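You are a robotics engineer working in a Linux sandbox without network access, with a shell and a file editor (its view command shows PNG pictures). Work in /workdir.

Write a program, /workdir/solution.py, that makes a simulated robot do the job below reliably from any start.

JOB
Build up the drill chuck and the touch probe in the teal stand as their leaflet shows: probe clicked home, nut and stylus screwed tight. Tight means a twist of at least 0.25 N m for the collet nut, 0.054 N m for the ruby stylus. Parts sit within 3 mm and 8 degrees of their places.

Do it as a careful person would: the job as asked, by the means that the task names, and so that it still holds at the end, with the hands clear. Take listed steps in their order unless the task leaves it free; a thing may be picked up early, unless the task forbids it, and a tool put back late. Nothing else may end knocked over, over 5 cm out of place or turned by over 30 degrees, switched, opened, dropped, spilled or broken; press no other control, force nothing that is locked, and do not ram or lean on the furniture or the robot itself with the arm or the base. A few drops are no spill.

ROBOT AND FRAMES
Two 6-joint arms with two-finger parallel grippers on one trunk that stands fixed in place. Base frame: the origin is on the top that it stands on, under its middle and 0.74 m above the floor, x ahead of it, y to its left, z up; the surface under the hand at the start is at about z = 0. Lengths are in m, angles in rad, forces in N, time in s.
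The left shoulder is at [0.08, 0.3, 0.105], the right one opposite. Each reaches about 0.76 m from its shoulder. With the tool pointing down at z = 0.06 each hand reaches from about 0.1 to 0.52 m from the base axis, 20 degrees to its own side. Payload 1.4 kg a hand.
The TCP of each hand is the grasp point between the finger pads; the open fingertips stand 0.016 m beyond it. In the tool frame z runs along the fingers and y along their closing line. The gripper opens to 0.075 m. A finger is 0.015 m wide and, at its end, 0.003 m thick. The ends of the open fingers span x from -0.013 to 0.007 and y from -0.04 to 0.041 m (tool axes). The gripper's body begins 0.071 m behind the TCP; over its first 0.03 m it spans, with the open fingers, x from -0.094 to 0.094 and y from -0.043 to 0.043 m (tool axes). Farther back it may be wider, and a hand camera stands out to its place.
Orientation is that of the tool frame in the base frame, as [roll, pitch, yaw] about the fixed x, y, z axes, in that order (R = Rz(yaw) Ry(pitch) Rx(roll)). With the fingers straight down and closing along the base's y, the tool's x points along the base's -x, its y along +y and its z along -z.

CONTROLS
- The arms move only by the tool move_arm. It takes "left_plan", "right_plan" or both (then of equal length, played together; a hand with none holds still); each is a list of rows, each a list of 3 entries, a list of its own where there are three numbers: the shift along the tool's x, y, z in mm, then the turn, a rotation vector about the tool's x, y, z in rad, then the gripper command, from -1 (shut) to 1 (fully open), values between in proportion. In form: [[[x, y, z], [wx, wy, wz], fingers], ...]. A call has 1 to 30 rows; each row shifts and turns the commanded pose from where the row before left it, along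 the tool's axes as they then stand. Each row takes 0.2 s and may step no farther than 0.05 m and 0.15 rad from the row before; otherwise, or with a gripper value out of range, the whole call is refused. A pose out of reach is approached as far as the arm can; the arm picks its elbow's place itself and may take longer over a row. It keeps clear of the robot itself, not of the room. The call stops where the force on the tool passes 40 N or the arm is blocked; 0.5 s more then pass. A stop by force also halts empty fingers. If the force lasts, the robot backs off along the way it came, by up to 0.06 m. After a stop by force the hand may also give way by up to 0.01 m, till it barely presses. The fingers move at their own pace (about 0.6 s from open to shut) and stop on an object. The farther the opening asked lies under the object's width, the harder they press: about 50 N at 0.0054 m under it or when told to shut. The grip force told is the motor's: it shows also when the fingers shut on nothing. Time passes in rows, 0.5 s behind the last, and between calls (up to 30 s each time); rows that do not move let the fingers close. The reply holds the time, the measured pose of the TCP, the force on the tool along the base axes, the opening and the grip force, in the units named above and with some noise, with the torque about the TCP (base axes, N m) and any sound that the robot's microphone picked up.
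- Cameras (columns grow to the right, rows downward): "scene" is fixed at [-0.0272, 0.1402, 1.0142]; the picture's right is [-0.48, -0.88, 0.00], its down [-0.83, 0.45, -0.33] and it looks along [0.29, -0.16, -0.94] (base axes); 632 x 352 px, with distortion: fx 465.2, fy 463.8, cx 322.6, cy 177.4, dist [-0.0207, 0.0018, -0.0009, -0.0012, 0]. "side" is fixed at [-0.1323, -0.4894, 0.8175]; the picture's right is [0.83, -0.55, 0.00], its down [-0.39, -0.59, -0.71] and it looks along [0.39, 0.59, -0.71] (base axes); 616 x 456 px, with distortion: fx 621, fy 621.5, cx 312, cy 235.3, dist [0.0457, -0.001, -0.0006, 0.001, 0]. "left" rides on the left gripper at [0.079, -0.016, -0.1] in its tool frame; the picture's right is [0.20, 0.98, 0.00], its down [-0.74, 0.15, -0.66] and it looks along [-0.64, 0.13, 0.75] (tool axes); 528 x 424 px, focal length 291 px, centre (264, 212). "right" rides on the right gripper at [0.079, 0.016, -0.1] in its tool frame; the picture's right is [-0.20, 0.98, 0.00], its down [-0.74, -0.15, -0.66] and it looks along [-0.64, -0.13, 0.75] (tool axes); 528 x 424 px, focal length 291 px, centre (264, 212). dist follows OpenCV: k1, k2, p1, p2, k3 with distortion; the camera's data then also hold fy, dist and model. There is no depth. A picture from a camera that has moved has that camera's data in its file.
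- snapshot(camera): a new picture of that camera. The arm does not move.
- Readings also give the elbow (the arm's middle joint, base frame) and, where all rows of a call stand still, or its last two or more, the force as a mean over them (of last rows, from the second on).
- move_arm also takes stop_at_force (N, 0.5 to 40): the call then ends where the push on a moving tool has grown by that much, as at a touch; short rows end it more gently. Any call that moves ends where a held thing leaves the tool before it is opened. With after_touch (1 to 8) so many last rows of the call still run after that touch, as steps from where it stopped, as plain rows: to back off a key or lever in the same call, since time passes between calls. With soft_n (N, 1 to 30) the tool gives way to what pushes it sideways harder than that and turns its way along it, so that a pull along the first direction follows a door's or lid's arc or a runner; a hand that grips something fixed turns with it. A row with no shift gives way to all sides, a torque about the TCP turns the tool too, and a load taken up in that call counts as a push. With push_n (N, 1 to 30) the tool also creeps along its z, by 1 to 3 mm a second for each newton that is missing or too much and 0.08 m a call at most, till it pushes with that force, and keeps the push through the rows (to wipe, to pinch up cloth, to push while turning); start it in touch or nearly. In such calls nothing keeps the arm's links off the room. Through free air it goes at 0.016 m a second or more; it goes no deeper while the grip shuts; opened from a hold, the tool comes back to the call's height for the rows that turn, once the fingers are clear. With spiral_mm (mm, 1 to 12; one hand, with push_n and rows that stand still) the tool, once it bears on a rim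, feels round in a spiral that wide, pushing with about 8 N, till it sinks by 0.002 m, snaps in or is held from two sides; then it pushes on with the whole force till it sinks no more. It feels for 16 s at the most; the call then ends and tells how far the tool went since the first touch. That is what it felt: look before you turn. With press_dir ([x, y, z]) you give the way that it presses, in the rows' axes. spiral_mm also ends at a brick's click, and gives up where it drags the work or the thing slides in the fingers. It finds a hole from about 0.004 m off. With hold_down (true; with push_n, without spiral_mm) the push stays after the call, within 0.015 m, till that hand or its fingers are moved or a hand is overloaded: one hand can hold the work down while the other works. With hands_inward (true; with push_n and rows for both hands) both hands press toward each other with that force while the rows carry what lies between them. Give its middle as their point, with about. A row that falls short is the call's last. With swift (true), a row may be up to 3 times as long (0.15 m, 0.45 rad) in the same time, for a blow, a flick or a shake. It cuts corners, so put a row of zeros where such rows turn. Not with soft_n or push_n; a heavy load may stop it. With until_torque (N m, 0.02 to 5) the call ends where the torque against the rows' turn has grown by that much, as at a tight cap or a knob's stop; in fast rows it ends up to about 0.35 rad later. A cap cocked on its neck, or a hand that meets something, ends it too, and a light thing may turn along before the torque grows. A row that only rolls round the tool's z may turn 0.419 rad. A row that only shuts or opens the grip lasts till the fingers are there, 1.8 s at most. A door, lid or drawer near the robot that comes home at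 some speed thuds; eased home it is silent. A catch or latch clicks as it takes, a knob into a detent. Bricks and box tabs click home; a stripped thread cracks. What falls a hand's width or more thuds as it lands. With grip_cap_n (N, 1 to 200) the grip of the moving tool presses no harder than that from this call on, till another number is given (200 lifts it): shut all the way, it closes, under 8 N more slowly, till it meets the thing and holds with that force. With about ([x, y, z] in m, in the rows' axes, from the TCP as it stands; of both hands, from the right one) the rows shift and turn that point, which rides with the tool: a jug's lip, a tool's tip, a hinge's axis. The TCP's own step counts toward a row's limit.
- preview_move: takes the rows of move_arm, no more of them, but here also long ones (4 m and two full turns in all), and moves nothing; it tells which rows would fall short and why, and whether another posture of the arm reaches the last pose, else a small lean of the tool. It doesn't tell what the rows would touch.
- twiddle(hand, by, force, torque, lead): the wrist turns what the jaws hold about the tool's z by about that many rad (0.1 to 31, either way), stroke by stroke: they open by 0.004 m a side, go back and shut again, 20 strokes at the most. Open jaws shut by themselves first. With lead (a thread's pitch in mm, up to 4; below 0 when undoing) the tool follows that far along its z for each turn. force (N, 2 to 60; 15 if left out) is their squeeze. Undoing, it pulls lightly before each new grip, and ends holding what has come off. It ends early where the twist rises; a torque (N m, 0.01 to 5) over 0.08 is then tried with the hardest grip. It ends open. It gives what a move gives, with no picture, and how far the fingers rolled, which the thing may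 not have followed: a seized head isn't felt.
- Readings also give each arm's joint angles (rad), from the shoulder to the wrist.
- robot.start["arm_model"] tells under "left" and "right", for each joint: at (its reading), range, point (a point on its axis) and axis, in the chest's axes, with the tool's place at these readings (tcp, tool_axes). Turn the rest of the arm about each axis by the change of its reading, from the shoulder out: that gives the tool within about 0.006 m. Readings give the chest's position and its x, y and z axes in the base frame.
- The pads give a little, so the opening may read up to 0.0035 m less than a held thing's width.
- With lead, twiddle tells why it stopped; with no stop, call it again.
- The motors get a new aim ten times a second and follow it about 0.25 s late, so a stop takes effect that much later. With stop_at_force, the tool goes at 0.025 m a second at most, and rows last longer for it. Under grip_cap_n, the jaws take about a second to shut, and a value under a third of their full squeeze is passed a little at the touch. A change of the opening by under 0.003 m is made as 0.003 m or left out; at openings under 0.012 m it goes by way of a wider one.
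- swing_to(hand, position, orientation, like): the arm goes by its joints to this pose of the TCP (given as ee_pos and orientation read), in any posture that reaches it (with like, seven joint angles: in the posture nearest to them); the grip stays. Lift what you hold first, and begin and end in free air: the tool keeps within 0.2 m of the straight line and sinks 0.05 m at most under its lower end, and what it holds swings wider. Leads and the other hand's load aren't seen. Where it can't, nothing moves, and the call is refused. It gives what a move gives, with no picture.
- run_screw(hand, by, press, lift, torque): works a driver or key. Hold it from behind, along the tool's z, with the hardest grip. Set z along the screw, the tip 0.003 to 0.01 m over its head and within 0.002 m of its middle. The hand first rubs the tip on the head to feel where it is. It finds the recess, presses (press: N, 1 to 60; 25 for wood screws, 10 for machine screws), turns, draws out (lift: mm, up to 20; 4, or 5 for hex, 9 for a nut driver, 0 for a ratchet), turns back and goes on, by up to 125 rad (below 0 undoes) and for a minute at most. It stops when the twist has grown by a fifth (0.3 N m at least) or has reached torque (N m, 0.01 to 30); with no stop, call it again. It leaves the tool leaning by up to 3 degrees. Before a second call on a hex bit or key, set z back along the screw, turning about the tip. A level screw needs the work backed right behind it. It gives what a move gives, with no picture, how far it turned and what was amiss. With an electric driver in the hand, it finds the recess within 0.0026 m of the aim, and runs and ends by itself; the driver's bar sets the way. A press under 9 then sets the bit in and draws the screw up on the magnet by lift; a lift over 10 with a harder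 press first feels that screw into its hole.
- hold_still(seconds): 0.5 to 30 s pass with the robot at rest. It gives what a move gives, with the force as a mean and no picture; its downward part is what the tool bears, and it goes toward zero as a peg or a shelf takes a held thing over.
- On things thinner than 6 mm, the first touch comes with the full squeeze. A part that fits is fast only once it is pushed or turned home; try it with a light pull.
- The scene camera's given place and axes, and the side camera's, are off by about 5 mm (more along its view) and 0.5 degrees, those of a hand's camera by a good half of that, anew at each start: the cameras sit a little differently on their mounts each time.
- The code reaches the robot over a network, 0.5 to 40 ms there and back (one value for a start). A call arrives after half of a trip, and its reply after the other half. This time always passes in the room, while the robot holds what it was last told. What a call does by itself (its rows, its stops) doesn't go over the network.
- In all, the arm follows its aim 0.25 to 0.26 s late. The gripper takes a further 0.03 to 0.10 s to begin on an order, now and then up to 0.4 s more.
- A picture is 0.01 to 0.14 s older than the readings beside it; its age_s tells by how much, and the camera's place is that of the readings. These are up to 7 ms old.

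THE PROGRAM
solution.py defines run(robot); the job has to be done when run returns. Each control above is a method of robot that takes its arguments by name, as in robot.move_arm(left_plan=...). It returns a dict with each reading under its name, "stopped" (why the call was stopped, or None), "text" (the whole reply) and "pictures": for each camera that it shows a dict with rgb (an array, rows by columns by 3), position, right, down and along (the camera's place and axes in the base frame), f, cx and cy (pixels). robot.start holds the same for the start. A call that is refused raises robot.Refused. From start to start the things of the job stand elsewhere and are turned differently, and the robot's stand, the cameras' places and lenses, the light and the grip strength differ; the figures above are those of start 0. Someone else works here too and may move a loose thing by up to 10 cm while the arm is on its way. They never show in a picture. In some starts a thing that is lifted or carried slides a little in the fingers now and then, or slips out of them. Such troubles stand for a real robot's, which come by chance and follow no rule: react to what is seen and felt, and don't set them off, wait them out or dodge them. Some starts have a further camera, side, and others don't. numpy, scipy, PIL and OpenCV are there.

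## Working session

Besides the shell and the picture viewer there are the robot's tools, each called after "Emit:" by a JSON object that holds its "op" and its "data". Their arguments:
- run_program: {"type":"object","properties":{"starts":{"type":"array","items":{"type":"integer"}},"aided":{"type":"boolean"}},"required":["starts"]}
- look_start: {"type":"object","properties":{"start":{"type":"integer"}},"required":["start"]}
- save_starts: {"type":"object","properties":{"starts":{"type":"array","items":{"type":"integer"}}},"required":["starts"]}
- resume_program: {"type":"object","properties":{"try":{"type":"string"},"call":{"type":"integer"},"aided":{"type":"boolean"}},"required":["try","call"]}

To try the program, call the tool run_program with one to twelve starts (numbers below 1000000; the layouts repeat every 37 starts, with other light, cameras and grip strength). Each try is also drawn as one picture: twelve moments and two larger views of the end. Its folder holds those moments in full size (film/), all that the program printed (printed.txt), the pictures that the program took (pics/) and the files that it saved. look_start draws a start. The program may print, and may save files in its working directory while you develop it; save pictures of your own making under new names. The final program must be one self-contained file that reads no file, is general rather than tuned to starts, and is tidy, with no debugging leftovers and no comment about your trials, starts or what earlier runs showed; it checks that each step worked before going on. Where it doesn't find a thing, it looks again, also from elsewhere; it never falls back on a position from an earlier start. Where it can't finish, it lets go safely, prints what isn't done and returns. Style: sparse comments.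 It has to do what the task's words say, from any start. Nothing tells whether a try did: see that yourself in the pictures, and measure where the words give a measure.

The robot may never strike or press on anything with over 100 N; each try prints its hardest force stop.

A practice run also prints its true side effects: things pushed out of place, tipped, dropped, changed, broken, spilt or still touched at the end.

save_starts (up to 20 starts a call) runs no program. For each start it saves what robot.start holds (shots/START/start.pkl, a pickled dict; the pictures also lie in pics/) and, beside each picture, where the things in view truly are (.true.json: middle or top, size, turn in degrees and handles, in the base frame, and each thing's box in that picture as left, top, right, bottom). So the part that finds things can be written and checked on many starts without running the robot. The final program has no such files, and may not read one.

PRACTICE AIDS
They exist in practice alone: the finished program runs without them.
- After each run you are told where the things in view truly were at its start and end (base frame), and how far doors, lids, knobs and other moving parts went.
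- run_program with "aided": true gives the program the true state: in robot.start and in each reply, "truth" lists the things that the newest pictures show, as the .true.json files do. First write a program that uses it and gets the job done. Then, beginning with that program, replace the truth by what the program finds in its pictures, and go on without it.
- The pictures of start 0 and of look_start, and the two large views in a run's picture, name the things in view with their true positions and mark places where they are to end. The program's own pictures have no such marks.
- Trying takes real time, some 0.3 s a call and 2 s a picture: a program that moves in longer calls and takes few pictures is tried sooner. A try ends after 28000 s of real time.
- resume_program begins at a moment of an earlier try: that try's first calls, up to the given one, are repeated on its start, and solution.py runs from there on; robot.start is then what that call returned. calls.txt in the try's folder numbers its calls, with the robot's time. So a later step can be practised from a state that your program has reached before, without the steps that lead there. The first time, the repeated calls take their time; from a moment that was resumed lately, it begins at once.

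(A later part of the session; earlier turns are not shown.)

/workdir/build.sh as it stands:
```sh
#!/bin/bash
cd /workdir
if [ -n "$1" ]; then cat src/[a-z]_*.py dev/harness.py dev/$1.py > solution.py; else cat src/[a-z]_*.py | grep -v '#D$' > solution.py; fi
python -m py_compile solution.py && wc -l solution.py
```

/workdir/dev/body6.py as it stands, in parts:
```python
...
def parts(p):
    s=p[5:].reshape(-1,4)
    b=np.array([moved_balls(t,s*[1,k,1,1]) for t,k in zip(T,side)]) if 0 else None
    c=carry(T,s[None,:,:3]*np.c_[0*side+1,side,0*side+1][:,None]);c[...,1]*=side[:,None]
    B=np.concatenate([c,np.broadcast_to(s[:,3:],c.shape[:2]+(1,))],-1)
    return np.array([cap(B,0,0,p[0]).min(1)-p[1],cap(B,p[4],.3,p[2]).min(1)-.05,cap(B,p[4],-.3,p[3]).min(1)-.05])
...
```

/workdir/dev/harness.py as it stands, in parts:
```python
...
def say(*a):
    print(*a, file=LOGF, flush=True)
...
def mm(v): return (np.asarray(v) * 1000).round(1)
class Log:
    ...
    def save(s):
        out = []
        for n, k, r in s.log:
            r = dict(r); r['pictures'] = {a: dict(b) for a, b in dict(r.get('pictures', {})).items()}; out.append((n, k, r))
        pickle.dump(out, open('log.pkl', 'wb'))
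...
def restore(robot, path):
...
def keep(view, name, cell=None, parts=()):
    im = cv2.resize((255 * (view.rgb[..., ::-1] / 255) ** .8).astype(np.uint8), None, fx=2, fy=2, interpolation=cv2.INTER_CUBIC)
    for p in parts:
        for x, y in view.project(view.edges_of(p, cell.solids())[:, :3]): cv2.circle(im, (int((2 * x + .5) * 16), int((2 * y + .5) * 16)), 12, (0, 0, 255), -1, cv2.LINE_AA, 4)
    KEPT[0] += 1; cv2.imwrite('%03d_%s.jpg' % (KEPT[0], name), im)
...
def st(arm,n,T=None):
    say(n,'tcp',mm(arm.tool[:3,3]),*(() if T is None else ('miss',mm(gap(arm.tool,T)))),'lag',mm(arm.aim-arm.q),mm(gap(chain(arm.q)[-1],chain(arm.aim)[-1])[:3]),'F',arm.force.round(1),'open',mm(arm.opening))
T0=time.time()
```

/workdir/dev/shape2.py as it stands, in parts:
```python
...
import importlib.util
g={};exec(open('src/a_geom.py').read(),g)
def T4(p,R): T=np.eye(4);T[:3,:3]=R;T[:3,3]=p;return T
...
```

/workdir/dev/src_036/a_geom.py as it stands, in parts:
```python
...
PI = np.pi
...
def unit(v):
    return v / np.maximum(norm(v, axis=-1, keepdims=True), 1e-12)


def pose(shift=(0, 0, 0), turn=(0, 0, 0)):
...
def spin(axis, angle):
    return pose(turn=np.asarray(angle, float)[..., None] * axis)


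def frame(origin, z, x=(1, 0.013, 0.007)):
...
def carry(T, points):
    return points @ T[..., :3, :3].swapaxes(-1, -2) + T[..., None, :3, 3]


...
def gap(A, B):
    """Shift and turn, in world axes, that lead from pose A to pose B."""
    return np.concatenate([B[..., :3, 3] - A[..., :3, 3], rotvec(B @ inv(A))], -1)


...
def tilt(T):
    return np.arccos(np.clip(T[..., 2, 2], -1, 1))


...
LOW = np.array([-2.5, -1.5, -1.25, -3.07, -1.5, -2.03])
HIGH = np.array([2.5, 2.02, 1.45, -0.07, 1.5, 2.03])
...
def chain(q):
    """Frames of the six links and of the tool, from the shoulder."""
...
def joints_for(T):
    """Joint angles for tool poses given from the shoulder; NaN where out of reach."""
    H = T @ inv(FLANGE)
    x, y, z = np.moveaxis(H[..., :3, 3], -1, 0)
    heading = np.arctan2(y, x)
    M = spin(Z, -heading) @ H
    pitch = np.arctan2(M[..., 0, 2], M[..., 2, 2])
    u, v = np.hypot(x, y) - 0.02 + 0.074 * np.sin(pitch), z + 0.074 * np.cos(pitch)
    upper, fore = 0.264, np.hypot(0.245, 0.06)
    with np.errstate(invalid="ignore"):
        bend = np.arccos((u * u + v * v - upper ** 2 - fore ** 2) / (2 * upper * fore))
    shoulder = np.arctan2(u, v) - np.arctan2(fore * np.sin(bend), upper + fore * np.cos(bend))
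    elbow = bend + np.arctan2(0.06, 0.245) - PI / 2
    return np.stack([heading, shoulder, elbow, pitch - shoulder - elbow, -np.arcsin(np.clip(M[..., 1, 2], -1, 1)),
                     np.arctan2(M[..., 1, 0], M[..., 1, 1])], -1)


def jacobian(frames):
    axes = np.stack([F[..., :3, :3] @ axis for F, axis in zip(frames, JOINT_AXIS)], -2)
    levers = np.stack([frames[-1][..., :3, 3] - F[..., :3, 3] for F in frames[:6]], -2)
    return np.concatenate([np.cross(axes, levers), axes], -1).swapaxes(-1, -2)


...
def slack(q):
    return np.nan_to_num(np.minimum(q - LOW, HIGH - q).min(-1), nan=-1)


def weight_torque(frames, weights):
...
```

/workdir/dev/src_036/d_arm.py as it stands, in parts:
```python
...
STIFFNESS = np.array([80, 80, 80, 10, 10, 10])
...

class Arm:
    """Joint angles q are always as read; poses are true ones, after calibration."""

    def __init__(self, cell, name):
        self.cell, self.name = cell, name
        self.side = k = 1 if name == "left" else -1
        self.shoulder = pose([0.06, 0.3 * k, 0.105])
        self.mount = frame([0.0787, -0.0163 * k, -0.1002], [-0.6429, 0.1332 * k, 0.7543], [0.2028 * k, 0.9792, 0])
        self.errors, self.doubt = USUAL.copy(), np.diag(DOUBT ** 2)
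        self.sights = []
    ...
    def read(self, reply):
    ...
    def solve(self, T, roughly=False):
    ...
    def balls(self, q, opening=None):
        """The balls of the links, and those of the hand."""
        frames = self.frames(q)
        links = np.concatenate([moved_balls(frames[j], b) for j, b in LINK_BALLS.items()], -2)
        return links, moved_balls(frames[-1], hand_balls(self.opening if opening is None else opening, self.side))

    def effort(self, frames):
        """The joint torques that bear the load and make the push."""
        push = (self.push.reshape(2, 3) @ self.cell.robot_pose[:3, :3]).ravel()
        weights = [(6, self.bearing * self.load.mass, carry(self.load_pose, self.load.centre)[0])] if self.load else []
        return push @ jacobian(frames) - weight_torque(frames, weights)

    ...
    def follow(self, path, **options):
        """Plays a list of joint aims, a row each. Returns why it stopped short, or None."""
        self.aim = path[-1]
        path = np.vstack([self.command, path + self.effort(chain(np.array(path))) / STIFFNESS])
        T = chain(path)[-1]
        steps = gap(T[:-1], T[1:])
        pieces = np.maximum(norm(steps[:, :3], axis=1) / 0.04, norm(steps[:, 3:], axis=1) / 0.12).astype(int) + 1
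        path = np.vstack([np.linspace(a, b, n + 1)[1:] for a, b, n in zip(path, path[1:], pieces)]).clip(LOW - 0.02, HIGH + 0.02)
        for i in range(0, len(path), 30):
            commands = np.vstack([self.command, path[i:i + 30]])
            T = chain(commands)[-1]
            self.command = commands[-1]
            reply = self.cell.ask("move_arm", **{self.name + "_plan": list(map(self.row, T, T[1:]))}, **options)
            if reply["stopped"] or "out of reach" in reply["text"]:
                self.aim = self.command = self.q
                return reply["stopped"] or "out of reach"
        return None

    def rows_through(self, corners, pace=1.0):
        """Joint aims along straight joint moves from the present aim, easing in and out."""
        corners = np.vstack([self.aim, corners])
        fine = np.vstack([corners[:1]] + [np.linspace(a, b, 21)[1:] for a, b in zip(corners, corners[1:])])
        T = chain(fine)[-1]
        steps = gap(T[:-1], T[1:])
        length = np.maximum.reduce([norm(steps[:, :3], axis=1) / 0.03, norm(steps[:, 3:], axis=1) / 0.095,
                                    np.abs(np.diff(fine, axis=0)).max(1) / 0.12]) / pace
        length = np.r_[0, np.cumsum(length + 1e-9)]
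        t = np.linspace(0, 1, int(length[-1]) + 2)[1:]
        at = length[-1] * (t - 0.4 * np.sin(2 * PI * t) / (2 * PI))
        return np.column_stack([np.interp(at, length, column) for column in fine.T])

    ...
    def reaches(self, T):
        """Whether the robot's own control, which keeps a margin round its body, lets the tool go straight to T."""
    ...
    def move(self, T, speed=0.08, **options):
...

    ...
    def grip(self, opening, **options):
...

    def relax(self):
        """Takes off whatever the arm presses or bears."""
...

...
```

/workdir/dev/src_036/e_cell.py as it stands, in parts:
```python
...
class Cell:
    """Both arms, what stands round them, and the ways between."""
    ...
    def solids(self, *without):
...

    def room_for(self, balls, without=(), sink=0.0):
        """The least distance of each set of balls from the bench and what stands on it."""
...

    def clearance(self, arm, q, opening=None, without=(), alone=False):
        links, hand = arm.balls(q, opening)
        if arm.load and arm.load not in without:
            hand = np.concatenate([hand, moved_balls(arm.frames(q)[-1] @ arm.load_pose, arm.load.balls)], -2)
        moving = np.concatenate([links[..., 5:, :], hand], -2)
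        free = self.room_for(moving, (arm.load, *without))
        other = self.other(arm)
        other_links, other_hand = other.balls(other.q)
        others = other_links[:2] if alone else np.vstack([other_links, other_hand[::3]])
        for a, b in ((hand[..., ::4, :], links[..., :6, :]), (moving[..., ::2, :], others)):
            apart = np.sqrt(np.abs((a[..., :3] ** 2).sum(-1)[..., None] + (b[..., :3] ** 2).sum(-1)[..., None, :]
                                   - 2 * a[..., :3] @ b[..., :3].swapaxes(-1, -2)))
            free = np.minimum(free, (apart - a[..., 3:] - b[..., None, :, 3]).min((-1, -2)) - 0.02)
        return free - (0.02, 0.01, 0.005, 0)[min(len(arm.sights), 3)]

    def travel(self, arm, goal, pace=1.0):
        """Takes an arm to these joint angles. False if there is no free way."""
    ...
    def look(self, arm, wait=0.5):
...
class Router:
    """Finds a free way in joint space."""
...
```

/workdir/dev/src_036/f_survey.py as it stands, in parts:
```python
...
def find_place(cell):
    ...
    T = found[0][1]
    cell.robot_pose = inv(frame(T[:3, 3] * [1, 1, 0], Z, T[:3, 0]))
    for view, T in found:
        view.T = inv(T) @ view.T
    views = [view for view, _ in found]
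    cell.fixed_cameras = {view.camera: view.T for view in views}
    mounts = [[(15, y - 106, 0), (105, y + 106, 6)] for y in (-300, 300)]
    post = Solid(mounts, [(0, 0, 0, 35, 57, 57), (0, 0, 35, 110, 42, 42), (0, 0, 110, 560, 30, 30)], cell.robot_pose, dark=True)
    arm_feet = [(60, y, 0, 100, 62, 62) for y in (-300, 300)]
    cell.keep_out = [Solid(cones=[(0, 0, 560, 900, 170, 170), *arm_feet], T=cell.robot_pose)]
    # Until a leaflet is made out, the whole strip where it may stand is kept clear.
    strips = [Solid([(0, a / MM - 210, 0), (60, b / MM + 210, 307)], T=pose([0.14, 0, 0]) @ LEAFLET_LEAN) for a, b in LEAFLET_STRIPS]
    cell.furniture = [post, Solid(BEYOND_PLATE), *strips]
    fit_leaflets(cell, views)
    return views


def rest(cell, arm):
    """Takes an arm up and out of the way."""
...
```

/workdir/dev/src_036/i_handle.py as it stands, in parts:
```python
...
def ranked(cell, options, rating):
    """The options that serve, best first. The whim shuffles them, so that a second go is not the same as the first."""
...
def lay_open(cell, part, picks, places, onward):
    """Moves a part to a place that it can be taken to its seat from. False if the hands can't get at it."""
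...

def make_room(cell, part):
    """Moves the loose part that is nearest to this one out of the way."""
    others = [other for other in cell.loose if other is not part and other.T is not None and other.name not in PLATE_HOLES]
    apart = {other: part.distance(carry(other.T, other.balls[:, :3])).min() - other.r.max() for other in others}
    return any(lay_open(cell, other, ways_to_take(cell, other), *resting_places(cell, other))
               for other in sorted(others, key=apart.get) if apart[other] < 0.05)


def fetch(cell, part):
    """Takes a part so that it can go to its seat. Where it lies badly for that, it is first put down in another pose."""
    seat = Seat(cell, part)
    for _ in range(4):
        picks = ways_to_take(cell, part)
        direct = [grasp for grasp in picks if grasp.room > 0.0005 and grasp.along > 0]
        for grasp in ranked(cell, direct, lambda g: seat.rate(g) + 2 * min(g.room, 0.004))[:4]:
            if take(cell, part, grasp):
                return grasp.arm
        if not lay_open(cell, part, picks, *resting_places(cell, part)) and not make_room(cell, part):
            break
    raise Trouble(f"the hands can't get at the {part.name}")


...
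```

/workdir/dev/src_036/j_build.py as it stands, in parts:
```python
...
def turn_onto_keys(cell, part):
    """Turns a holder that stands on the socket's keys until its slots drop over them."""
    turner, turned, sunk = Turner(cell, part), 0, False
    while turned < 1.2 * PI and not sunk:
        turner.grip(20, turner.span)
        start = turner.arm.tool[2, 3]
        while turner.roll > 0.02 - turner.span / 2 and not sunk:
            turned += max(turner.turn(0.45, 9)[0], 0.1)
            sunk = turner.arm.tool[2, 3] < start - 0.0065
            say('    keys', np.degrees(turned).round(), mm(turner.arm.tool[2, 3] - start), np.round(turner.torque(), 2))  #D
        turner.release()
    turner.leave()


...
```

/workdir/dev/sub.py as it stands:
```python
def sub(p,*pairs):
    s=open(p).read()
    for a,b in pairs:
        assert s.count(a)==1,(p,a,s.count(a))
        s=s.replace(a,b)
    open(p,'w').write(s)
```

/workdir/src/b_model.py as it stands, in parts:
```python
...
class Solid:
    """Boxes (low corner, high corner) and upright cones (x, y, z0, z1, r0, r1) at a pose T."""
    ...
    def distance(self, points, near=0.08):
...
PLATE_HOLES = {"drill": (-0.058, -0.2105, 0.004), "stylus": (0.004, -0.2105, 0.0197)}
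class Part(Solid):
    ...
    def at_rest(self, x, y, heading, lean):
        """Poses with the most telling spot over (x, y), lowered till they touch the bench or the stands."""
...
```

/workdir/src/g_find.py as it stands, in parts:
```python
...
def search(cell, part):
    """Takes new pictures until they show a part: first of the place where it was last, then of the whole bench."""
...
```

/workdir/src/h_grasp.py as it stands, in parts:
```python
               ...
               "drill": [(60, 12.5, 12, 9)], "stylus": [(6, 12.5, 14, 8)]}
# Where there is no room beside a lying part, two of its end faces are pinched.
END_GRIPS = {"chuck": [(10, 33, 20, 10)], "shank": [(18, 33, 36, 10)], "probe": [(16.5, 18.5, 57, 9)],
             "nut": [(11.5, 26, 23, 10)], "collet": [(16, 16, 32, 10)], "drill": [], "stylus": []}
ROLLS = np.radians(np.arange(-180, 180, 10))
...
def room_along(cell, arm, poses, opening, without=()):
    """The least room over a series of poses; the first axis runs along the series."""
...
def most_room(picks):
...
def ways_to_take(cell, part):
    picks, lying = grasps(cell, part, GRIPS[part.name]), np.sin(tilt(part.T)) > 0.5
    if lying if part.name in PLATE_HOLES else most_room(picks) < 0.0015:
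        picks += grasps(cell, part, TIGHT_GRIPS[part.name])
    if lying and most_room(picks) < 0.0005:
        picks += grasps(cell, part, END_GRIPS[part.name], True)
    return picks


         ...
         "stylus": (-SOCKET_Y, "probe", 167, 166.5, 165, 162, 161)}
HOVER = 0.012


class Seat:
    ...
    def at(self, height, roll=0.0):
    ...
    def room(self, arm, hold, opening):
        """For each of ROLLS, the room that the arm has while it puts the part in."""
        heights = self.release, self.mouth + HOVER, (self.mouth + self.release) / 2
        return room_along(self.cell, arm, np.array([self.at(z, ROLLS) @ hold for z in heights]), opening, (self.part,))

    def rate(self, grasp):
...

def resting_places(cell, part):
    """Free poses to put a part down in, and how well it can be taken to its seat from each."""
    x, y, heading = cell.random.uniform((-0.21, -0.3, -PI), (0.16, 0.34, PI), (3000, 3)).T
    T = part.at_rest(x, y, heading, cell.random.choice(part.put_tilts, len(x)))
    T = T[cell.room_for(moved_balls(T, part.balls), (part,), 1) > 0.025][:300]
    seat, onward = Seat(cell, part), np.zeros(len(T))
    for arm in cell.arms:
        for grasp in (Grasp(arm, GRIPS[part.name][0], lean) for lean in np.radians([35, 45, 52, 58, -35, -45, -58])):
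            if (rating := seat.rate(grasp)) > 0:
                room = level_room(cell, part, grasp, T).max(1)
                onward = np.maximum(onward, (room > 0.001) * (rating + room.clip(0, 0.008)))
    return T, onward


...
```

```bash
cd /workdir && cp -r src dev/src_037 && python - <<'E'
exec(open('dev/sub.py').read())
sub('src/a_geom.py',
("""    return np.stack([heading, shoulder, elbow, pitch - shoulder - elbow, -np.arcsin(np.clip(M[..., 1, 2], -1, 1)),
                     np.arctan2(M[..., 1, 0], M[..., 1, 1])], -1)
""","""    wrist = (pitch - shoulder - elbow + 1.5 * PI) % (2 * PI) - 1.5 * PI
    return np.stack([heading, shoulder, elbow, wrist, -np.arcsin(np.clip(M[..., 1, 2], -1, 1)),
                     np.arctan2(M[..., 1, 0], M[..., 1, 1])], -1)


def outreach(q):
    \"\"\"How far the wrist stands ahead of the first joint's axis.\"\"\"
    upper, fore, hand = np.moveaxis(np.cumsum(q[..., 1:4], -1), -1, 0)
    return 0.02 + 0.264 * np.sin(upper) + 0.245 * np.cos(fore) + 0.06 * np.sin(fore) - 0.074 * np.sin(hand)
"""))
sub('src/d_arm.py',
("""        path = np.vstack([self.command, path + self.effort(chain(np.array(path))) / STIFFNESS])
        T = chain(path)[-1]
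        steps = gap(T[:-1], T[1:])
        pieces = np.maximum(norm(steps[:, :3], axis=1) / 0.04, norm(steps[:, 3:], axis=1) / 0.12).astype(int) + 1
        path = np.vstack([np.linspace(a, b, n + 1)[1:] for a, b, n in zip(path, path[1:], pieces)]).clip(LOW - 0.02, HIGH + 0.02)
""","""        path = np.vstack([self.command, np.clip(path + self.effort(chain(np.array(path))) / STIFFNESS, LOW - 0.02, HIGH + 0.02)])
        pieces = step_sizes(path, 0.04, 0.12, 0.16).astype(int) + 1
        path = np.vstack([np.linspace(a, b, n + 1)[1:] for a, b, n in zip(path, path[1:], pieces)])
"""),
("""        T = chain(fine)[-1]
        steps = gap(T[:-1], T[1:])
        length = np.maximum.reduce([norm(steps[:, :3], axis=1) / 0.03, norm(steps[:, 3:], axis=1) / 0.095,
                                    np.abs(np.diff(fine, axis=0)).max(1) / 0.12]) / pace
        length = np.r_[0, np.cumsum(length + 1e-9)]
""","""        length = np.r_[0, np.cumsum(step_sizes(fine, 0.03, 0.095, 0.12) / pace + 1e-9)]
"""),
("""class Arm:
""","""def step_sizes(path, shift, turn, joint_turn):
    \"\"\"The steps of a path in joint space, as multiples of the largest ones allowed.\"\"\"
    T = chain(path)[-1]
    steps = gap(T[:-1], T[1:])
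    return np.maximum.reduce([norm(steps[:, :3], axis=1) / shift, norm(steps[:, 3:], axis=1) / turn,
                              np.abs(np.diff(path, axis=0)).max(1) / joint_turn])


class Arm:
"""))
sub('src/e_cell.py',
("""        free = self.room_for(moving, (arm.load, *without))
""","""        free = np.minimum(self.room_for(moving, (arm.load, *without)), outreach(q) - 0.035)
"""))
sub('src/f_survey.py',
("""    arm_feet = [(60, y, 0, 100, 62, 62) for y in (-300, 300)]
    cell.keep_out = [Solid(cones=[(0, 0, 560, 900, 170, 170), *arm_feet], T=cell.robot_pose)]
""","""    margins = [(0, 0, 0, 45, 65, 65), (0, 0, 45, 118, 52, 52), (60, -300, 0, 100, 62, 62), (60, 300, 0, 100, 62, 62)]
    cell.keep_out = [Solid(cones=[(0, 0, 560, 900, 170, 170), *margins], T=cell.robot_pose)]
"""))
sub('src/j_build.py',("while turned < 1.2 * PI and not sunk","while turned < 2.2 * PI and not sunk"))
sub('src/h_grasp.py',
("""# Where there is no room beside a lying part, two of its end faces are pinched.
""","""# Where there is no room beside a lying part, two of its end faces are pinched. The drill is taken by the end that sticks out.
"""),
(""""drill": [], "stylus": []}""",""""stylus": [],
             "drill": [(8, 12.5, 12, 8), (25, 12.5, 12, 8), (42, 12.5, 12, 8), (84, 12.5, 12, 8)]}"""),
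("END_GRIPS[part.name], True)","END_GRIPS[part.name], part.name != \"drill\")"),
("""        return room_along(self.cell, arm, np.array([self.at(z, ROLLS) @ hold for z in heights]), opening, (self.part,))
""","""        poses = np.array([self.at(z, ROLLS) @ hold for z in heights])
        frames = chain(np.nan_to_num(arm.solve(poses[0], roughly=True)))
        give = weight_torque(frames, [(6, self.part.mass, carry(inv(hold), self.part.centre)[0])]) / STIFFNESS
        droop = norm((jacobian(frames)[:, :3] * give[:, None]).sum(-1), axis=1)
        return np.minimum(room_along(self.cell, arm, poses, opening, (self.part,)), (MOST_DROOP - droop) / 4)
"""),
("""HOVER = 0.012
""","""HOVER = 0.012
MOST_DROOP = 0.042  # an arm that hangs farther below its command counts as blocked
"""),
("""def resting_places(cell, part):""","""def shoves(cell, part):
    \"\"\"Ways of sliding a hemmed-in part into the open with the shut fingertips: rating, arm, first pose, shift.\"\"\"
    lying, axis = np.sin(tilt(part.T)) > 0.5, part.T[:3, 2]
    angles = np.arctan2(axis[1], axis[0]) + np.radians(np.arange(-20, 21, 4) if lying else np.arange(0, 180, 20))
    skin, lengths, found, n = carry(part.T, part.skin), np.arange(16) * 0.01, [], 400
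    for way in spin(Z, np.r_[angles, angles + PI])[:, :3, 0]:
        swept = skin + lengths[:, None, None] * way
        space = np.minimum.reduce([solid.distance(swept) for solid in cell.solids(part) + cell.furniture + cell.keep_out])
        free = np.minimum.accumulate(space.min(1)) > min(space[0].min(), 0) - 0.003
        gain = space.clip(0, 0.03).mean(1)
        gain = (gain - gain[0] - 0.04 * lengths) * free
        if gain.max() < 0.001:
            continue
        end = 0 if (way @ axis if lying else axis[2]) > 0 else -1
        spot = carry(part.T, np.array([part.z[end] * Z]))[0] - 0.012 * way + (0 if lying else 0.008 * Z - part.r.max() * way)
        tips = spot + cell.random.uniform(-0.5, 0.5, (n, 2)) @ [np.cross(Z, way), Z] * part.r[end] - 0.002 * Z
        first = frame(tips, cell.random.normal(size=(n, 3)) * 0.35 - Z, cell.random.normal(size=(n, 3))) @ pose(-0.014 * Z)
        shift = (lengths[gain.argmax()] + 0.01) * way
        onward = np.vstack([np.linspace(shift, 0.15 * shift, 6), shift + 0.04 * Z])
        for arm in cell.arms:
            room = room_along(cell, arm, pose(np.array([0, 0.025, 0.05])[:, None, None] * Z) @ first, 0)
            if (ok := room > 0).any():
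                room[ok] = np.minimum(room[ok], room_along(cell, arm, pose(onward[:, None]) @ first[ok], 0, (part,)))
            if room.max() > 0:
                found.append((gain.max() + 3 * min(room.max(), 0.002) + 0.1 * lying * abs(way @ axis), arm, first[room.argmax()], shift))
    return found


def resting_places(cell, part):"""))
sub('src/i_handle.py',
("""    \"\"\"Moves the loose part that is nearest to this one out of the way.\"\"\"
    others = [other for other in cell.loose if other is not part and other.T is not None and other.name not in PLATE_HOLES]
    apart = {other: part.distance(carry(other.T, other.balls[:, :3])).min() - other.r.max() for other in others}
    return any(lay_open(cell, other, ways_to_take(cell, other), *resting_places(cell, other))
               for other in sorted(others, key=apart.get) if apart[other] < 0.05)
""","""    \"\"\"Moves the nearest loose part out of the way, if loose ones are what hems this one in.\"\"\"
    others = [other for other in cell.loose if other is not part and other.T is not None]
    apart = {other: part.distance(carry(other.T, other.balls[:, :3])).min() - other.r.max() for other in others}
    near = {other: other.T for other in sorted(others, key=apart.get) if apart[other] < 0.05}
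    room_now = most_room(ways_to_take(cell, part))
    for other in near:
        other.T = None
    helps = most_room(ways_to_take(cell, part)) > room_now + 0.0005
    for other, T in near.items():
        other.T = T
    return helps and any(lay_open(cell, other, ways_to_take(cell, other), *resting_places(cell, other)) for other in near)


def shove(cell, part):
    \"\"\"Slides a part into the open. False if there is no way to.\"\"\"
    for _, arm, first, shift in ranked(cell, shoves(cell, part), lambda option: option[0])[:4]:
        rest(cell, cell.other(arm))
        arm.grip(0, grip_cap_n=10)
        if cell.travel(arm, arm.solve(pose(0.05 * Z) @ first)) and arm.reaches(first):
            view = cell.look(arm)
            say('  shove', part.name, arm.name, mm(first[:3, 3]), first[:3, 2].round(2), first[:3, 0].round(2), mm(shift), view.placed); keep(view, 'shove', cell, [part])  #D
            start = part.T
            for step in np.vstack([np.outer([0.025, 0.012, 0.005, 0], Z), np.linspace(0, shift, int(norm(shift) / 0.008) + 2)]):
                arm.move(pose(step) @ first, 0.03)
                st(arm, '    shoving', pose(step) @ first)  #D
                if norm(gap(arm.tool, pose(step) @ first)[:3]) > 0.009:
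                    break
                part.T = pose(step * [1, 1, 0]) @ start
            arm.relax()
            arm.shift(-0.004 * unit(shift))
            arm.shift(0.05 * Z)
            arm.grip(0.04)
            search(cell, part)
            return True
    return False
"""),
("""        if not lay_open(cell, part, picks, *resting_places(cell, part)) and not make_room(cell, part):""",
"""        if not (lay_open(cell, part, picks, *resting_places(cell, part)) or make_room(cell, part) or shove(cell, part)):"""))
E
grep -n "DROP drill" -A28 runs/037_start3/dev.txt | grep -v "fit " | cut -c1-170| head -30;grep -n "DROP drill" -A28 runs/037_start5/dev.txt | grep -v "fit " | cut -c1-170| head -30; grep -n "DROP shank" -A18 runs/037_start8/dev.txt | grep -v "fit " | cut -c1-170; ls runs/037_start3/*.pkl
```

```text
253:DROP drill [ -44.  -105.4  102.6] 563
254-TROUBLE drill 909.4 the drill slipped out of the fingers
255- search drill [-0.0432 -0.1058  0.1051]
256-  leaflet [161.2  67.2   0.3]
257-  leaflet [ 158.5 -552.7   -0.4]
270-    probe true [ 94.  -97.5  20. ] 90 -49.0 mine-true (array([ 0.8, -0.6, -0.2]), 91)
271-    nut true [  -3.  -156.5   32. ] 0 -83.0 mine-true (array([-0.4,  1.7, -0.1]), 0)
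272-    drill true [  20.  -116.5    6. ] 90 88.0 mine-true (array([ 3.3, -1.9, -2.6]), 91)
273-    stylus true [   4.  -210.5   47. ] 0 -90.0 mine-true (array([ 0.1, -0.3,  0.3]), 0)
274-  take nut left at 11.0 lean -25.0 room 4.7 True 0.94 [ 0.1 -2.   0.9 -0.6  0.3 -0. ]
275-  at tcp [  -3.4 -156.9   42. ] miss [-0.9  0.2 -0.3  3.1 -3.  -1.5] lag [-4.7  5.2 -8.2  2.7 10.8  3.5] [-0.1 -1.7  1.1] F [-0.6  2.2 -1. ] open 52.8
276-  shut tcp [  -3.2 -157.5   43.4] miss [-1.1  0.8 -1.7  3.7  1.1 -1.6] lag [-3.4  5.2 -4.1 -0.2  6.8  2.9] [-0.2 -1.1 -0.3] F [ 0.7 -0.2 -0.5] open 40.8
277-  hold nut True 0.86 [-0.2  0.  -0.3 -0.5 -1.3  0. ]
278-DROP nut [ -21.4 -144.5   66.6] 606
279-TROUBLE drill 1004.6 the nut slipped out of the fingers
280- search nut [-0.0206 -0.1437  0.0664]
281-  leaflet [161.1  67.7   0.6]
237:DROP drill [-49.9 -94.1  77.5] 524
238-TROUBLE drill 825.5 the drill slipped out of the fingers
239- search drill [-0.0485 -0.095   0.0791]
240-  leaflet [156.1  57.8   0.7]
241-  leaflet [ 157.4 -552.5    2.1]
252-    probe true [-94.   33.5  20. ] 90 5.0 mine-true (array([ 0.4,  1.2, -0.7]), 90)
253-    nut true [  -4.  -153.5   32. ] 0 -91.0 mine-true (array([-0.3, -0.5, -0.4]), 0)
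254-    drill true [ -41.  -114.5    6. ] 90 83.0 mine-true (array([14.7, -2.2, -1. ]), 88)
255-    stylus true [   4.  -210.5   47. ] 0 -90.0 mine-true (array([0. , 0.1, 0.7]), 0)
256-  take nut left at 11.0 lean -25.0 room 4.2 True 0.94 [ 0.   0.1  1.   0.9 -0.2  0. ]
257-  at tcp [  -4.5 -153.9   41.5] miss [-0.8 -0.3 -0.   1.5  1.6 -0.4] lag [-1.   9.5  1.9  2.2 -0.1  2.2] [-0.8  1.6 -3.4] F [-1.1  0.4  0.1] open 53.1
258-  shut tcp [  -4.6 -153.9   41.4] miss [-0.8 -0.3  0.1 -0.4  1.1  2.3] lag [-0.3  9.2  1.8  1.7 -0.1  5. ] [-0.6  1.7 -3.3] F [-0.5  1.9 -0.2] open 41.3
259-  hold nut True 0.8 [-0.1  0.2  1.1  1.1  2.3 -0. ]
260-DROP nut [ -20.3 -140.4   63. ] 563
261-TROUBLE drill 909.8 the nut slipped out of the fingers
262- search nut [-0.0199 -0.1416  0.0657]
263-  leaflet [156.2  58.1   0.7]
264-  leaflet [ 157.9 -552.6    1.3]
124:DROP shank [-64.9 -71.6 102.3] 270
125-TROUBLE shank 502.2 the shank slipped out of the fingers
126- search shank [-0.0679 -0.0663  0.1128]
127-  leaflet [160.3 -18.9   0.9]
128-  leaflet [ 157.5 -442.     0.7]
137-    shank true [-185.     0.5   18. ] 75 -161.0 mine-true (array([-0.1,  0.6, -0.5]), 75)
138-    probe true [ 95.  -44.5  20. ] 90 -120.0 mine-true (array([ 0.5,  0.1, -0.3]), 91)
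139-    nut true [   2.  -151.5   32. ] 0 -83.0 mine-true (array([-0.2, -0.4, -0.4]), 1)
140-    collet true [ 114.  -127.5   16. ] 0 -30.0 mine-true (array([ 0.1, -0.2,  0.3]), 0)
141-    drill true [ -58.  -210.5   52. ] 0 -90.0 mine-true (array([-0.2, -0.4,  0.6]), 0)
142-    stylus true [   4.  -210.5   47. ] 0 -90.0 mine-true (array([ 0.3, -0.7,  0.2]), 0)
runs/037_start3/before_chuck.pkl
runs/037_start3/before_collet.pkl
runs/037_start3/before_drill.pkl
runs/037_start3/before_rescue.pkl
runs/037_start3/before_shank.pkl
runs/037_start3/log.pkl
```

```bash
cd /workdir && cat > dev/t21.py <<'E'
exec(open('/workdir/dev/lib.py').read())
def load(run,state):
    cell,ex=restore(None,f'/workdir/runs/{run}/before_{state}.pkl')
    cell.keep_out=[Solid(cones=[(0, 0, 560, 900, 170, 170),(0, 0, 0, 45, 65, 65), (0, 0, 45, 118, 52, 52), *[(60, y, 0, 100, 62, 62) for y in (-300, 300)]], T=cell.robot_pose)]
    return cell
def lay(part,x,y,heading,lean):
    T=part.at_rest(0,0,heading,lean);mid=carry(T,np.array([part.middle*Z]))[0];return part.at_rest(x-mid[0],y-mid[1],heading,lean)
def trial(cell,part):
    for k in range(4):
        t0=time.time();picks=ways_to_take(cell,part);print('  ',mm(carry(part.T,np.array([part.middle*Z]))[0]),'picks',len(picks),mm(most_room(picks)),sorted({(float(mm(g.along)),g.endwise) for g in picks if g.room>-.001}),round(time.time()-t0,1))
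        if most_room(picks)>-.001: return
        t0=time.time();S=ranked(cell,shoves(cell,part),lambda o:o[0])
        print('     shoves',len(S),round(time.time()-t0,1),[(round(s[0],3),s[1].name,mm(s[3])[:2]) for s in S[:3]])
        if not S: print('     STUCK');return
        print('      z',S[0][2][:3,2].round(2),'x',S[0][2][:3,0].round(2))
        part.T=pose(S[0][3]-.01*unit(S[0][3]))@part.T
if __name__=='__main__':
  for run,x,y,h in (('037_start3',.02,-.1165,-2),('037_start3',.02,-.1195,180),('037_start5',-.041,-.1145,-7),('037_start5',-.041,-.1145,173),('037_start5',0,-.101,0),('037_start3',0,-.11,180),('037_start3',-.048,0,90),('037_start3',.048,0,90),('037_start3',0,.117,0)):
    cell=load(run,'drill');p=cell.parts['drill'];p.T=lay(p,x,y,np.radians(h),PI/2);print(run,x,y,h);trial(cell,p)
  cell=load('037_start8','shank');p=cell.parts['shank']
  for h in (109,-71):
    p.T=lay(p,-.185,.0005,np.radians(h),np.radians(76));print('shank');trial(cell,p)
E
python dev/t21.py
```

```text
037_start3 0.02 -0.1165 -2
   [  20.  -116.5    6. ] picks 0 -1000 [] 0.5
     shoves 0 1.1 []
     STUCK
037_start3 0.02 -0.1195 180
   [  20.  -119.5    6. ] picks 0 -1000 [] 0.7
     shoves 0 1.3 []
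     STUCK
037_start5 -0.041 -0.1145 -7
   [ -41.  -114.5    6. ] picks 11 0.1 [(8.0, False), (25.0, False)] 1.0
037_start5 -0.041 -0.1145 173
   [ -41.  -114.5    6. ] picks 12 -0.1 [(84.0, False)] 1.0
037_start5 0 -0.101 0
   [   0. -101.    6.] picks 13 -1.4 [] 1.1
     shoves 18 6.5 [(np.float64(0.121), 'left', array([-130.,    0.])), (np.float64(0.121), 'right', array([-130.,    0.])), (np.float64(0.118), 'right', array([110.,   0.]))]
      z [ 0.05  0.2  -0.98] x [-0.99  0.12 -0.02]
   [-120. -101.    6.] picks 9 1.7 [(60.0, False)] 0.4
037_start3 0 -0.11 180
   [   0. -110.    6.] picks 6 -1.5 [] 1.0
     shoves 0 1.1 []
     STUCK
037_start3 -0.048 0 90
   [-48.   0.   6.] picks 13 -1.9 [] 1.2
     shoves 14 2.5 [(np.float64(0.118), 'left', array([-22.1,  76.9])), (np.float64(0.116), 'left', array([-16.6,  78.3])), (np.float64(0.113), 'left', array([-11.1,  79.2]))]
      z [ 0.31  0.24 -0.92] x [0.   0.97 0.25]
   [-67.3  67.3   6. ] picks 45 0.0 [(8.0, False), (25.0, False), (42.0, False), (60.0, False), (84.0, False)] 1.3
037_start3 0.048 0 90
   [48.  0.  6.] picks 10 -1.1 [] 0.9
     shoves 7 1.9 [(np.float64(0.114), 'left', array([16.6, 78.3])), (np.float64(0.113), 'left', array([11.1, 79.2])), (np.float64(0.114), 'right', array([27.4, 75.2]))]
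      z [-0.37 -0.18 -0.91] x [ 0.1   0.97 -0.24]
   [62.6 68.5  6. ] picks 17 0.8 [(8.0, False), (25.0, False), (42.0, False), (60.0, False), (84.0, False)] 0.9
037_start3 0 0.117 0
   [  0. 117.   6.] picks 4 -0.8 [(8.0, False), (25.0, False)] 0.7
shank
   [-185.     0.5   18.4] picks 10 2.2 [(-14.0, False), (18.0, True)] 0.5
shank
   [-185.     0.5   18.4] picks 10 6.0 [(10.0, False)] 0.2
```

```bash
cd /workdir && python - <<'E'
exec(open('dev/sub.py').read())
s=open('src/i_handle.py').read()
a=s.index('def make_room');b=s.index('def shove(')
s=s[:a]+'''def make_room(cell, part):
    """Moves the loose part that is nearest to this one out of the way."""
    apart = {other: part.distance(carry(other.T, other.skin)).min() + 0.035 * (other.name in PLATE_HOLES)
             for other in cell.loose if other is not part and other.T is not None}
    return any(lay_open(cell, other, ways_to_take(cell, other), *resting_places(cell, other))
               for other in sorted(apart, key=apart.get) if apart[other] < 0.05)


'''+s[b:]
s=s.replace("or make_room(cell, part) or shove(cell, part))","or shove(cell, part) or make_room(cell, part))")
open('src/i_handle.py','w').write(s)
E
cat > dev/t22.py <<'E'
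__name__='x';exec(open('/workdir/dev/t21.py').read())
for gone in (['nut'],['probe'],['nut','probe']):
  for run,x,y,h in (('037_start3',.02,-.1165,-2),('037_start3',.02,-.1195,180),('037_start3',0,-.11,180)):
    cell=load(run,'drill');p=cell.parts['drill'];p.T=lay(p,x,y,np.radians(h),PI/2);print(gone,run,x,y,h)
    for g in gone: cell.parts[g].T=None
    trial(cell,p)
E
python dev/t22.py | cut -c1-200
```

```text
['nut'] 037_start3 0.02 -0.1165 -2
   [  20.  -116.5    6. ] picks 0 -1000 [] 0.5
     shoves 0 1.0 []
     STUCK
['nut'] 037_start3 0.02 -0.1195 180
   [  20.  -119.5    6. ] picks 0 -1000 [] 0.6
     shoves 0 1.3 []
     STUCK
['nut'] 037_start3 0 -0.11 180
   [   0. -110.    6.] picks 6 -1.5 [] 0.9
     shoves 0 1.1 []
     STUCK
['probe'] 037_start3 0.02 -0.1165 -2
   [  20.  -116.5    6. ] picks 0 -1000 [] 0.5
     shoves 0 2.2 []
     STUCK
['probe'] 037_start3 0.02 -0.1195 180
   [  20.  -119.5    6. ] picks 0 -1000 [] 0.7
     shoves 0 1.8 []
     STUCK
['probe'] 037_start3 0 -0.11 180
   [   0. -110.    6.] picks 7 -1.2 [] 1.0
     shoves 5 3.2 [(np.float64(0.115), 'right', array([-140.,    0.])), (np.float64(0.112), 'right', array([-129.7,    9.1])), (np.float64(0.112), 'left', array([-140.,    0.]))]
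      z [ 0.12  0.27 -0.95] x [-0.97 -0.15 -0.17]
   [-130. -110.    6.] picks 46 2.1 [(8.0, False), (25.0, False), (42.0, False), (60.0, False), (84.0, False)] 1.4
['nut', 'probe'] 037_start3 0.02 -0.1165 -2
   [  20.  -116.5    6. ] picks 0 -1000 [] 0.5
     shoves 0 2.2 []
     STUCK
['nut', 'probe'] 037_start3 0.02 -0.1195 180
   [  20.  -119.5    6. ] picks 0 -1000 [] 0.6
     shoves 0 1.7 []
     STUCK
['nut', 'probe'] 037_start3 0 -0.11 180
   [   0. -110.    6.] picks 7 -1.2 [] 0.9
     shoves 5 3.0 [(np.float64(0.116), 'right', array([-140.,    0.])), (np.float64(0.112), 'right', array([-129.7,    9.1])), (np.float64(0.114), 'left', array([-140.,    0.]))]
      z [ 0.12  0.27 -0.95] x [-0.97 -0.15 -0.17]
   [-130. -110.    6.] picks 47 2.1 [(8.0, False), (25.0, False), (42.0, False), (60.0, False), (84.0, False)] 1.4
```

```bash
cd /workdir && python - <<'E'
s=open('src/h_grasp.py').read()
a=s.index('def shoves');b=s.index('def resting_places')
s=s[:a]+'''def shoves(cell, part):
    """Ways of sliding a hemmed-in part into the open with the shut fingertips: rating, arm, first pose, shift."""
    lying, axis = np.sin(tilt(part.T)) > 0.5, part.T[:3, 2]
    angles = np.arctan2(axis[1], axis[0]) + np.radians(np.arange(-20, 21, 4) if lying else np.arange(0, 180, 20))
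    skin, lengths, found, n = carry(part.T, part.skin), np.arange(16) * 0.01, [], 1500
    for way in spin(Z, np.r_[angles, angles + PI])[:, :3, 0]:
        swept = skin + lengths[:, None, None] * way
        space = np.minimum.reduce([solid.distance(swept) for solid in cell.solids(part) + cell.furniture + cell.keep_out])
        free = np.minimum.accumulate(space.min(1)) > min(space[0].min(), 0) - 0.003
        gain = space.clip(0, 0.03).mean(1)
        gain = (gain - gain[0] - 0.04 * lengths) * free
        if gain.max() < 0.001:
            continue
        end = 0 if (way @ axis if lying else axis[2]) > 0 else -1
        spot = carry(part.T, np.array([part.z[end] * Z]))[0] - 0.012 * way + (0 if lying else 0.008 * Z - part.r.max() * way)
        offsets = cell.random.uniform(-1, 1, (n, 2)) * (0.001 + 0.6 * part.r[end]) - [0, 0.001]
        first = frame(spot + offsets @ [np.cross(Z, way), Z], cell.random.normal(size=(n, 3)) * 0.3 - Z,
                      cell.random.normal(size=(n, 3))) @ pose(-0.014 * Z)
        shift = (lengths[gain.argmax()] + 0.01) * way
        onward = np.vstack([np.linspace(0.15 * shift, shift, 6), shift + 0.04 * Z])
        for arm in cell.arms:
            room = room_along(cell, arm, pose(onward[:, None]) @ first, 0, (part,))
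            if (ok := room > -0.001).any():
                room[ok] = np.minimum(room[ok], room_along(cell, arm, pose(np.outer([0, 0.025, 0.05], Z)[:, None]) @ first[ok], 0))
            rating = np.where(room > -0.001, 3 * room.clip(-1, 0.002) - norm(offsets, axis=1), -1)
            found.append((rating.max() + gain.max() + 0.1 * lying * abs(way @ axis), arm, first[rating.argmax()], shift))
    return found


'''+s[b:]
open('src/h_grasp.py','w').write(s)
E
python dev/t22.py | cut -c1-200 | tail -22
```

```text
      z [ 0.37  0.08 -0.93] x [-0.93  0.13 -0.35]
   [-130.  -119.5    6. ] picks 11 2.1 [(60.0, False)] 0.4
['probe'] 037_start3 0 -0.11 180
   [   0. -110.    6.] picks 7 -1.2 [] 1.0
     shoves 13 9.5 [(np.float64(0.116), 'right', array([-129.7,    9.1])), (np.float64(0.113), 'right', array([-140.,    0.])), (np.float64(0.112), 'left', array([119.7,   8.4]))]
      z [ 0.14  0.26 -0.96] x [-0.99 -0.03 -0.16]
   [-119.7 -101.6    6. ] picks 44 2.1 [(8.0, False), (25.0, False), (42.0, False), (60.0, False), (84.0, False)] 1.5
['nut', 'probe'] 037_start3 0.02 -0.1165 -2
   [  20.  -116.5    6. ] picks 0 -1000 [] 0.5
     shoves 9 8.5 [(np.float64(0.107), 'right', array([89.9,  3.1])), (np.float64(0.108), 'left', array([89.5,  9.4])), (np.float64(0.107), 'left', array([89.9,  3.1]))]
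      z [ 0.16  0.1  -0.98] x [-0.98  0.08 -0.16]
   [ 100.  -113.7    6. ] picks 4 1.5 [(60.0, False)] 0.2
['nut', 'probe'] 037_start3 0.02 -0.1195 180
   [  20.  -119.5    6. ] picks 0 -1000 [] 0.7
     shoves 2 6.7 [(np.float64(0.109), 'left', array([-160.,    0.])), (np.float64(0.108), 'right', array([-160.,    0.]))]
      z [ 0.37  0.08 -0.93] x [-0.93  0.13 -0.35]
   [-130.  -119.5    6. ] picks 11 2.1 [(60.0, False)] 0.4
['nut', 'probe'] 037_start3 0 -0.11 180
   [   0. -110.    6.] picks 7 -1.2 [] 1.0
     shoves 14 9.8 [(np.float64(0.114), 'right', array([-140.,    0.])), (np.float64(0.116), 'right', array([-129.7,    9.1])), (np.float64(0.112), 'left', array([119.7,   8.4]))]
      z [ 0.12  0.17 -0.98] x [-0.99  0.14 -0.1 ]
   [-130. -110.    6.] picks 47 2.1 [(8.0, False), (25.0, False), (42.0, False), (60.0, False), (84.0, False)] 1.3
```

```bash
cd /workdir && cat > dev/x7.py <<'E'
run_=run
travel_=Cell.travel
FELL=set();RNG=np.random.default_rng(int(time.time()))
def travel(self,arm,goal,pace=1.0):
    if arm.load and arm.load.name not in FELL and slack(goal)>0 and arm.load.name in ('drill','stylus'):
        way=Router(self,arm,goal).way()
        if way is not None:
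            FELL.add(arm.load.name)
            rows=arm.rows_through(way[1:],pace);y=(arm.frames(rows)[-1]@arm.load_pose)[:,1,3]
            arm.follow(rows[:np.abs(y+.105).argmin()+1])
            say('DROP',arm.load.name,mm(arm.load.T[:3,3]),len(self.robot.log))
            arm.grip(arm.opening+.02);arm.grip(0)
    return travel_(self,arm,goal,pace)
Cell.travel=travel
persist_=persist
def persist(cell,step,part,attempts): return persist_(cell,step,part,min(attempts,5))
def run(robot):
    r=Log(robot)
    try: run_(r)
    finally:
        say('END',r.last['clock'],len(r.log)-1,round(time.time()-T0));r.save()
E
./build.sh x7
```

```text
2225 solution.py
```

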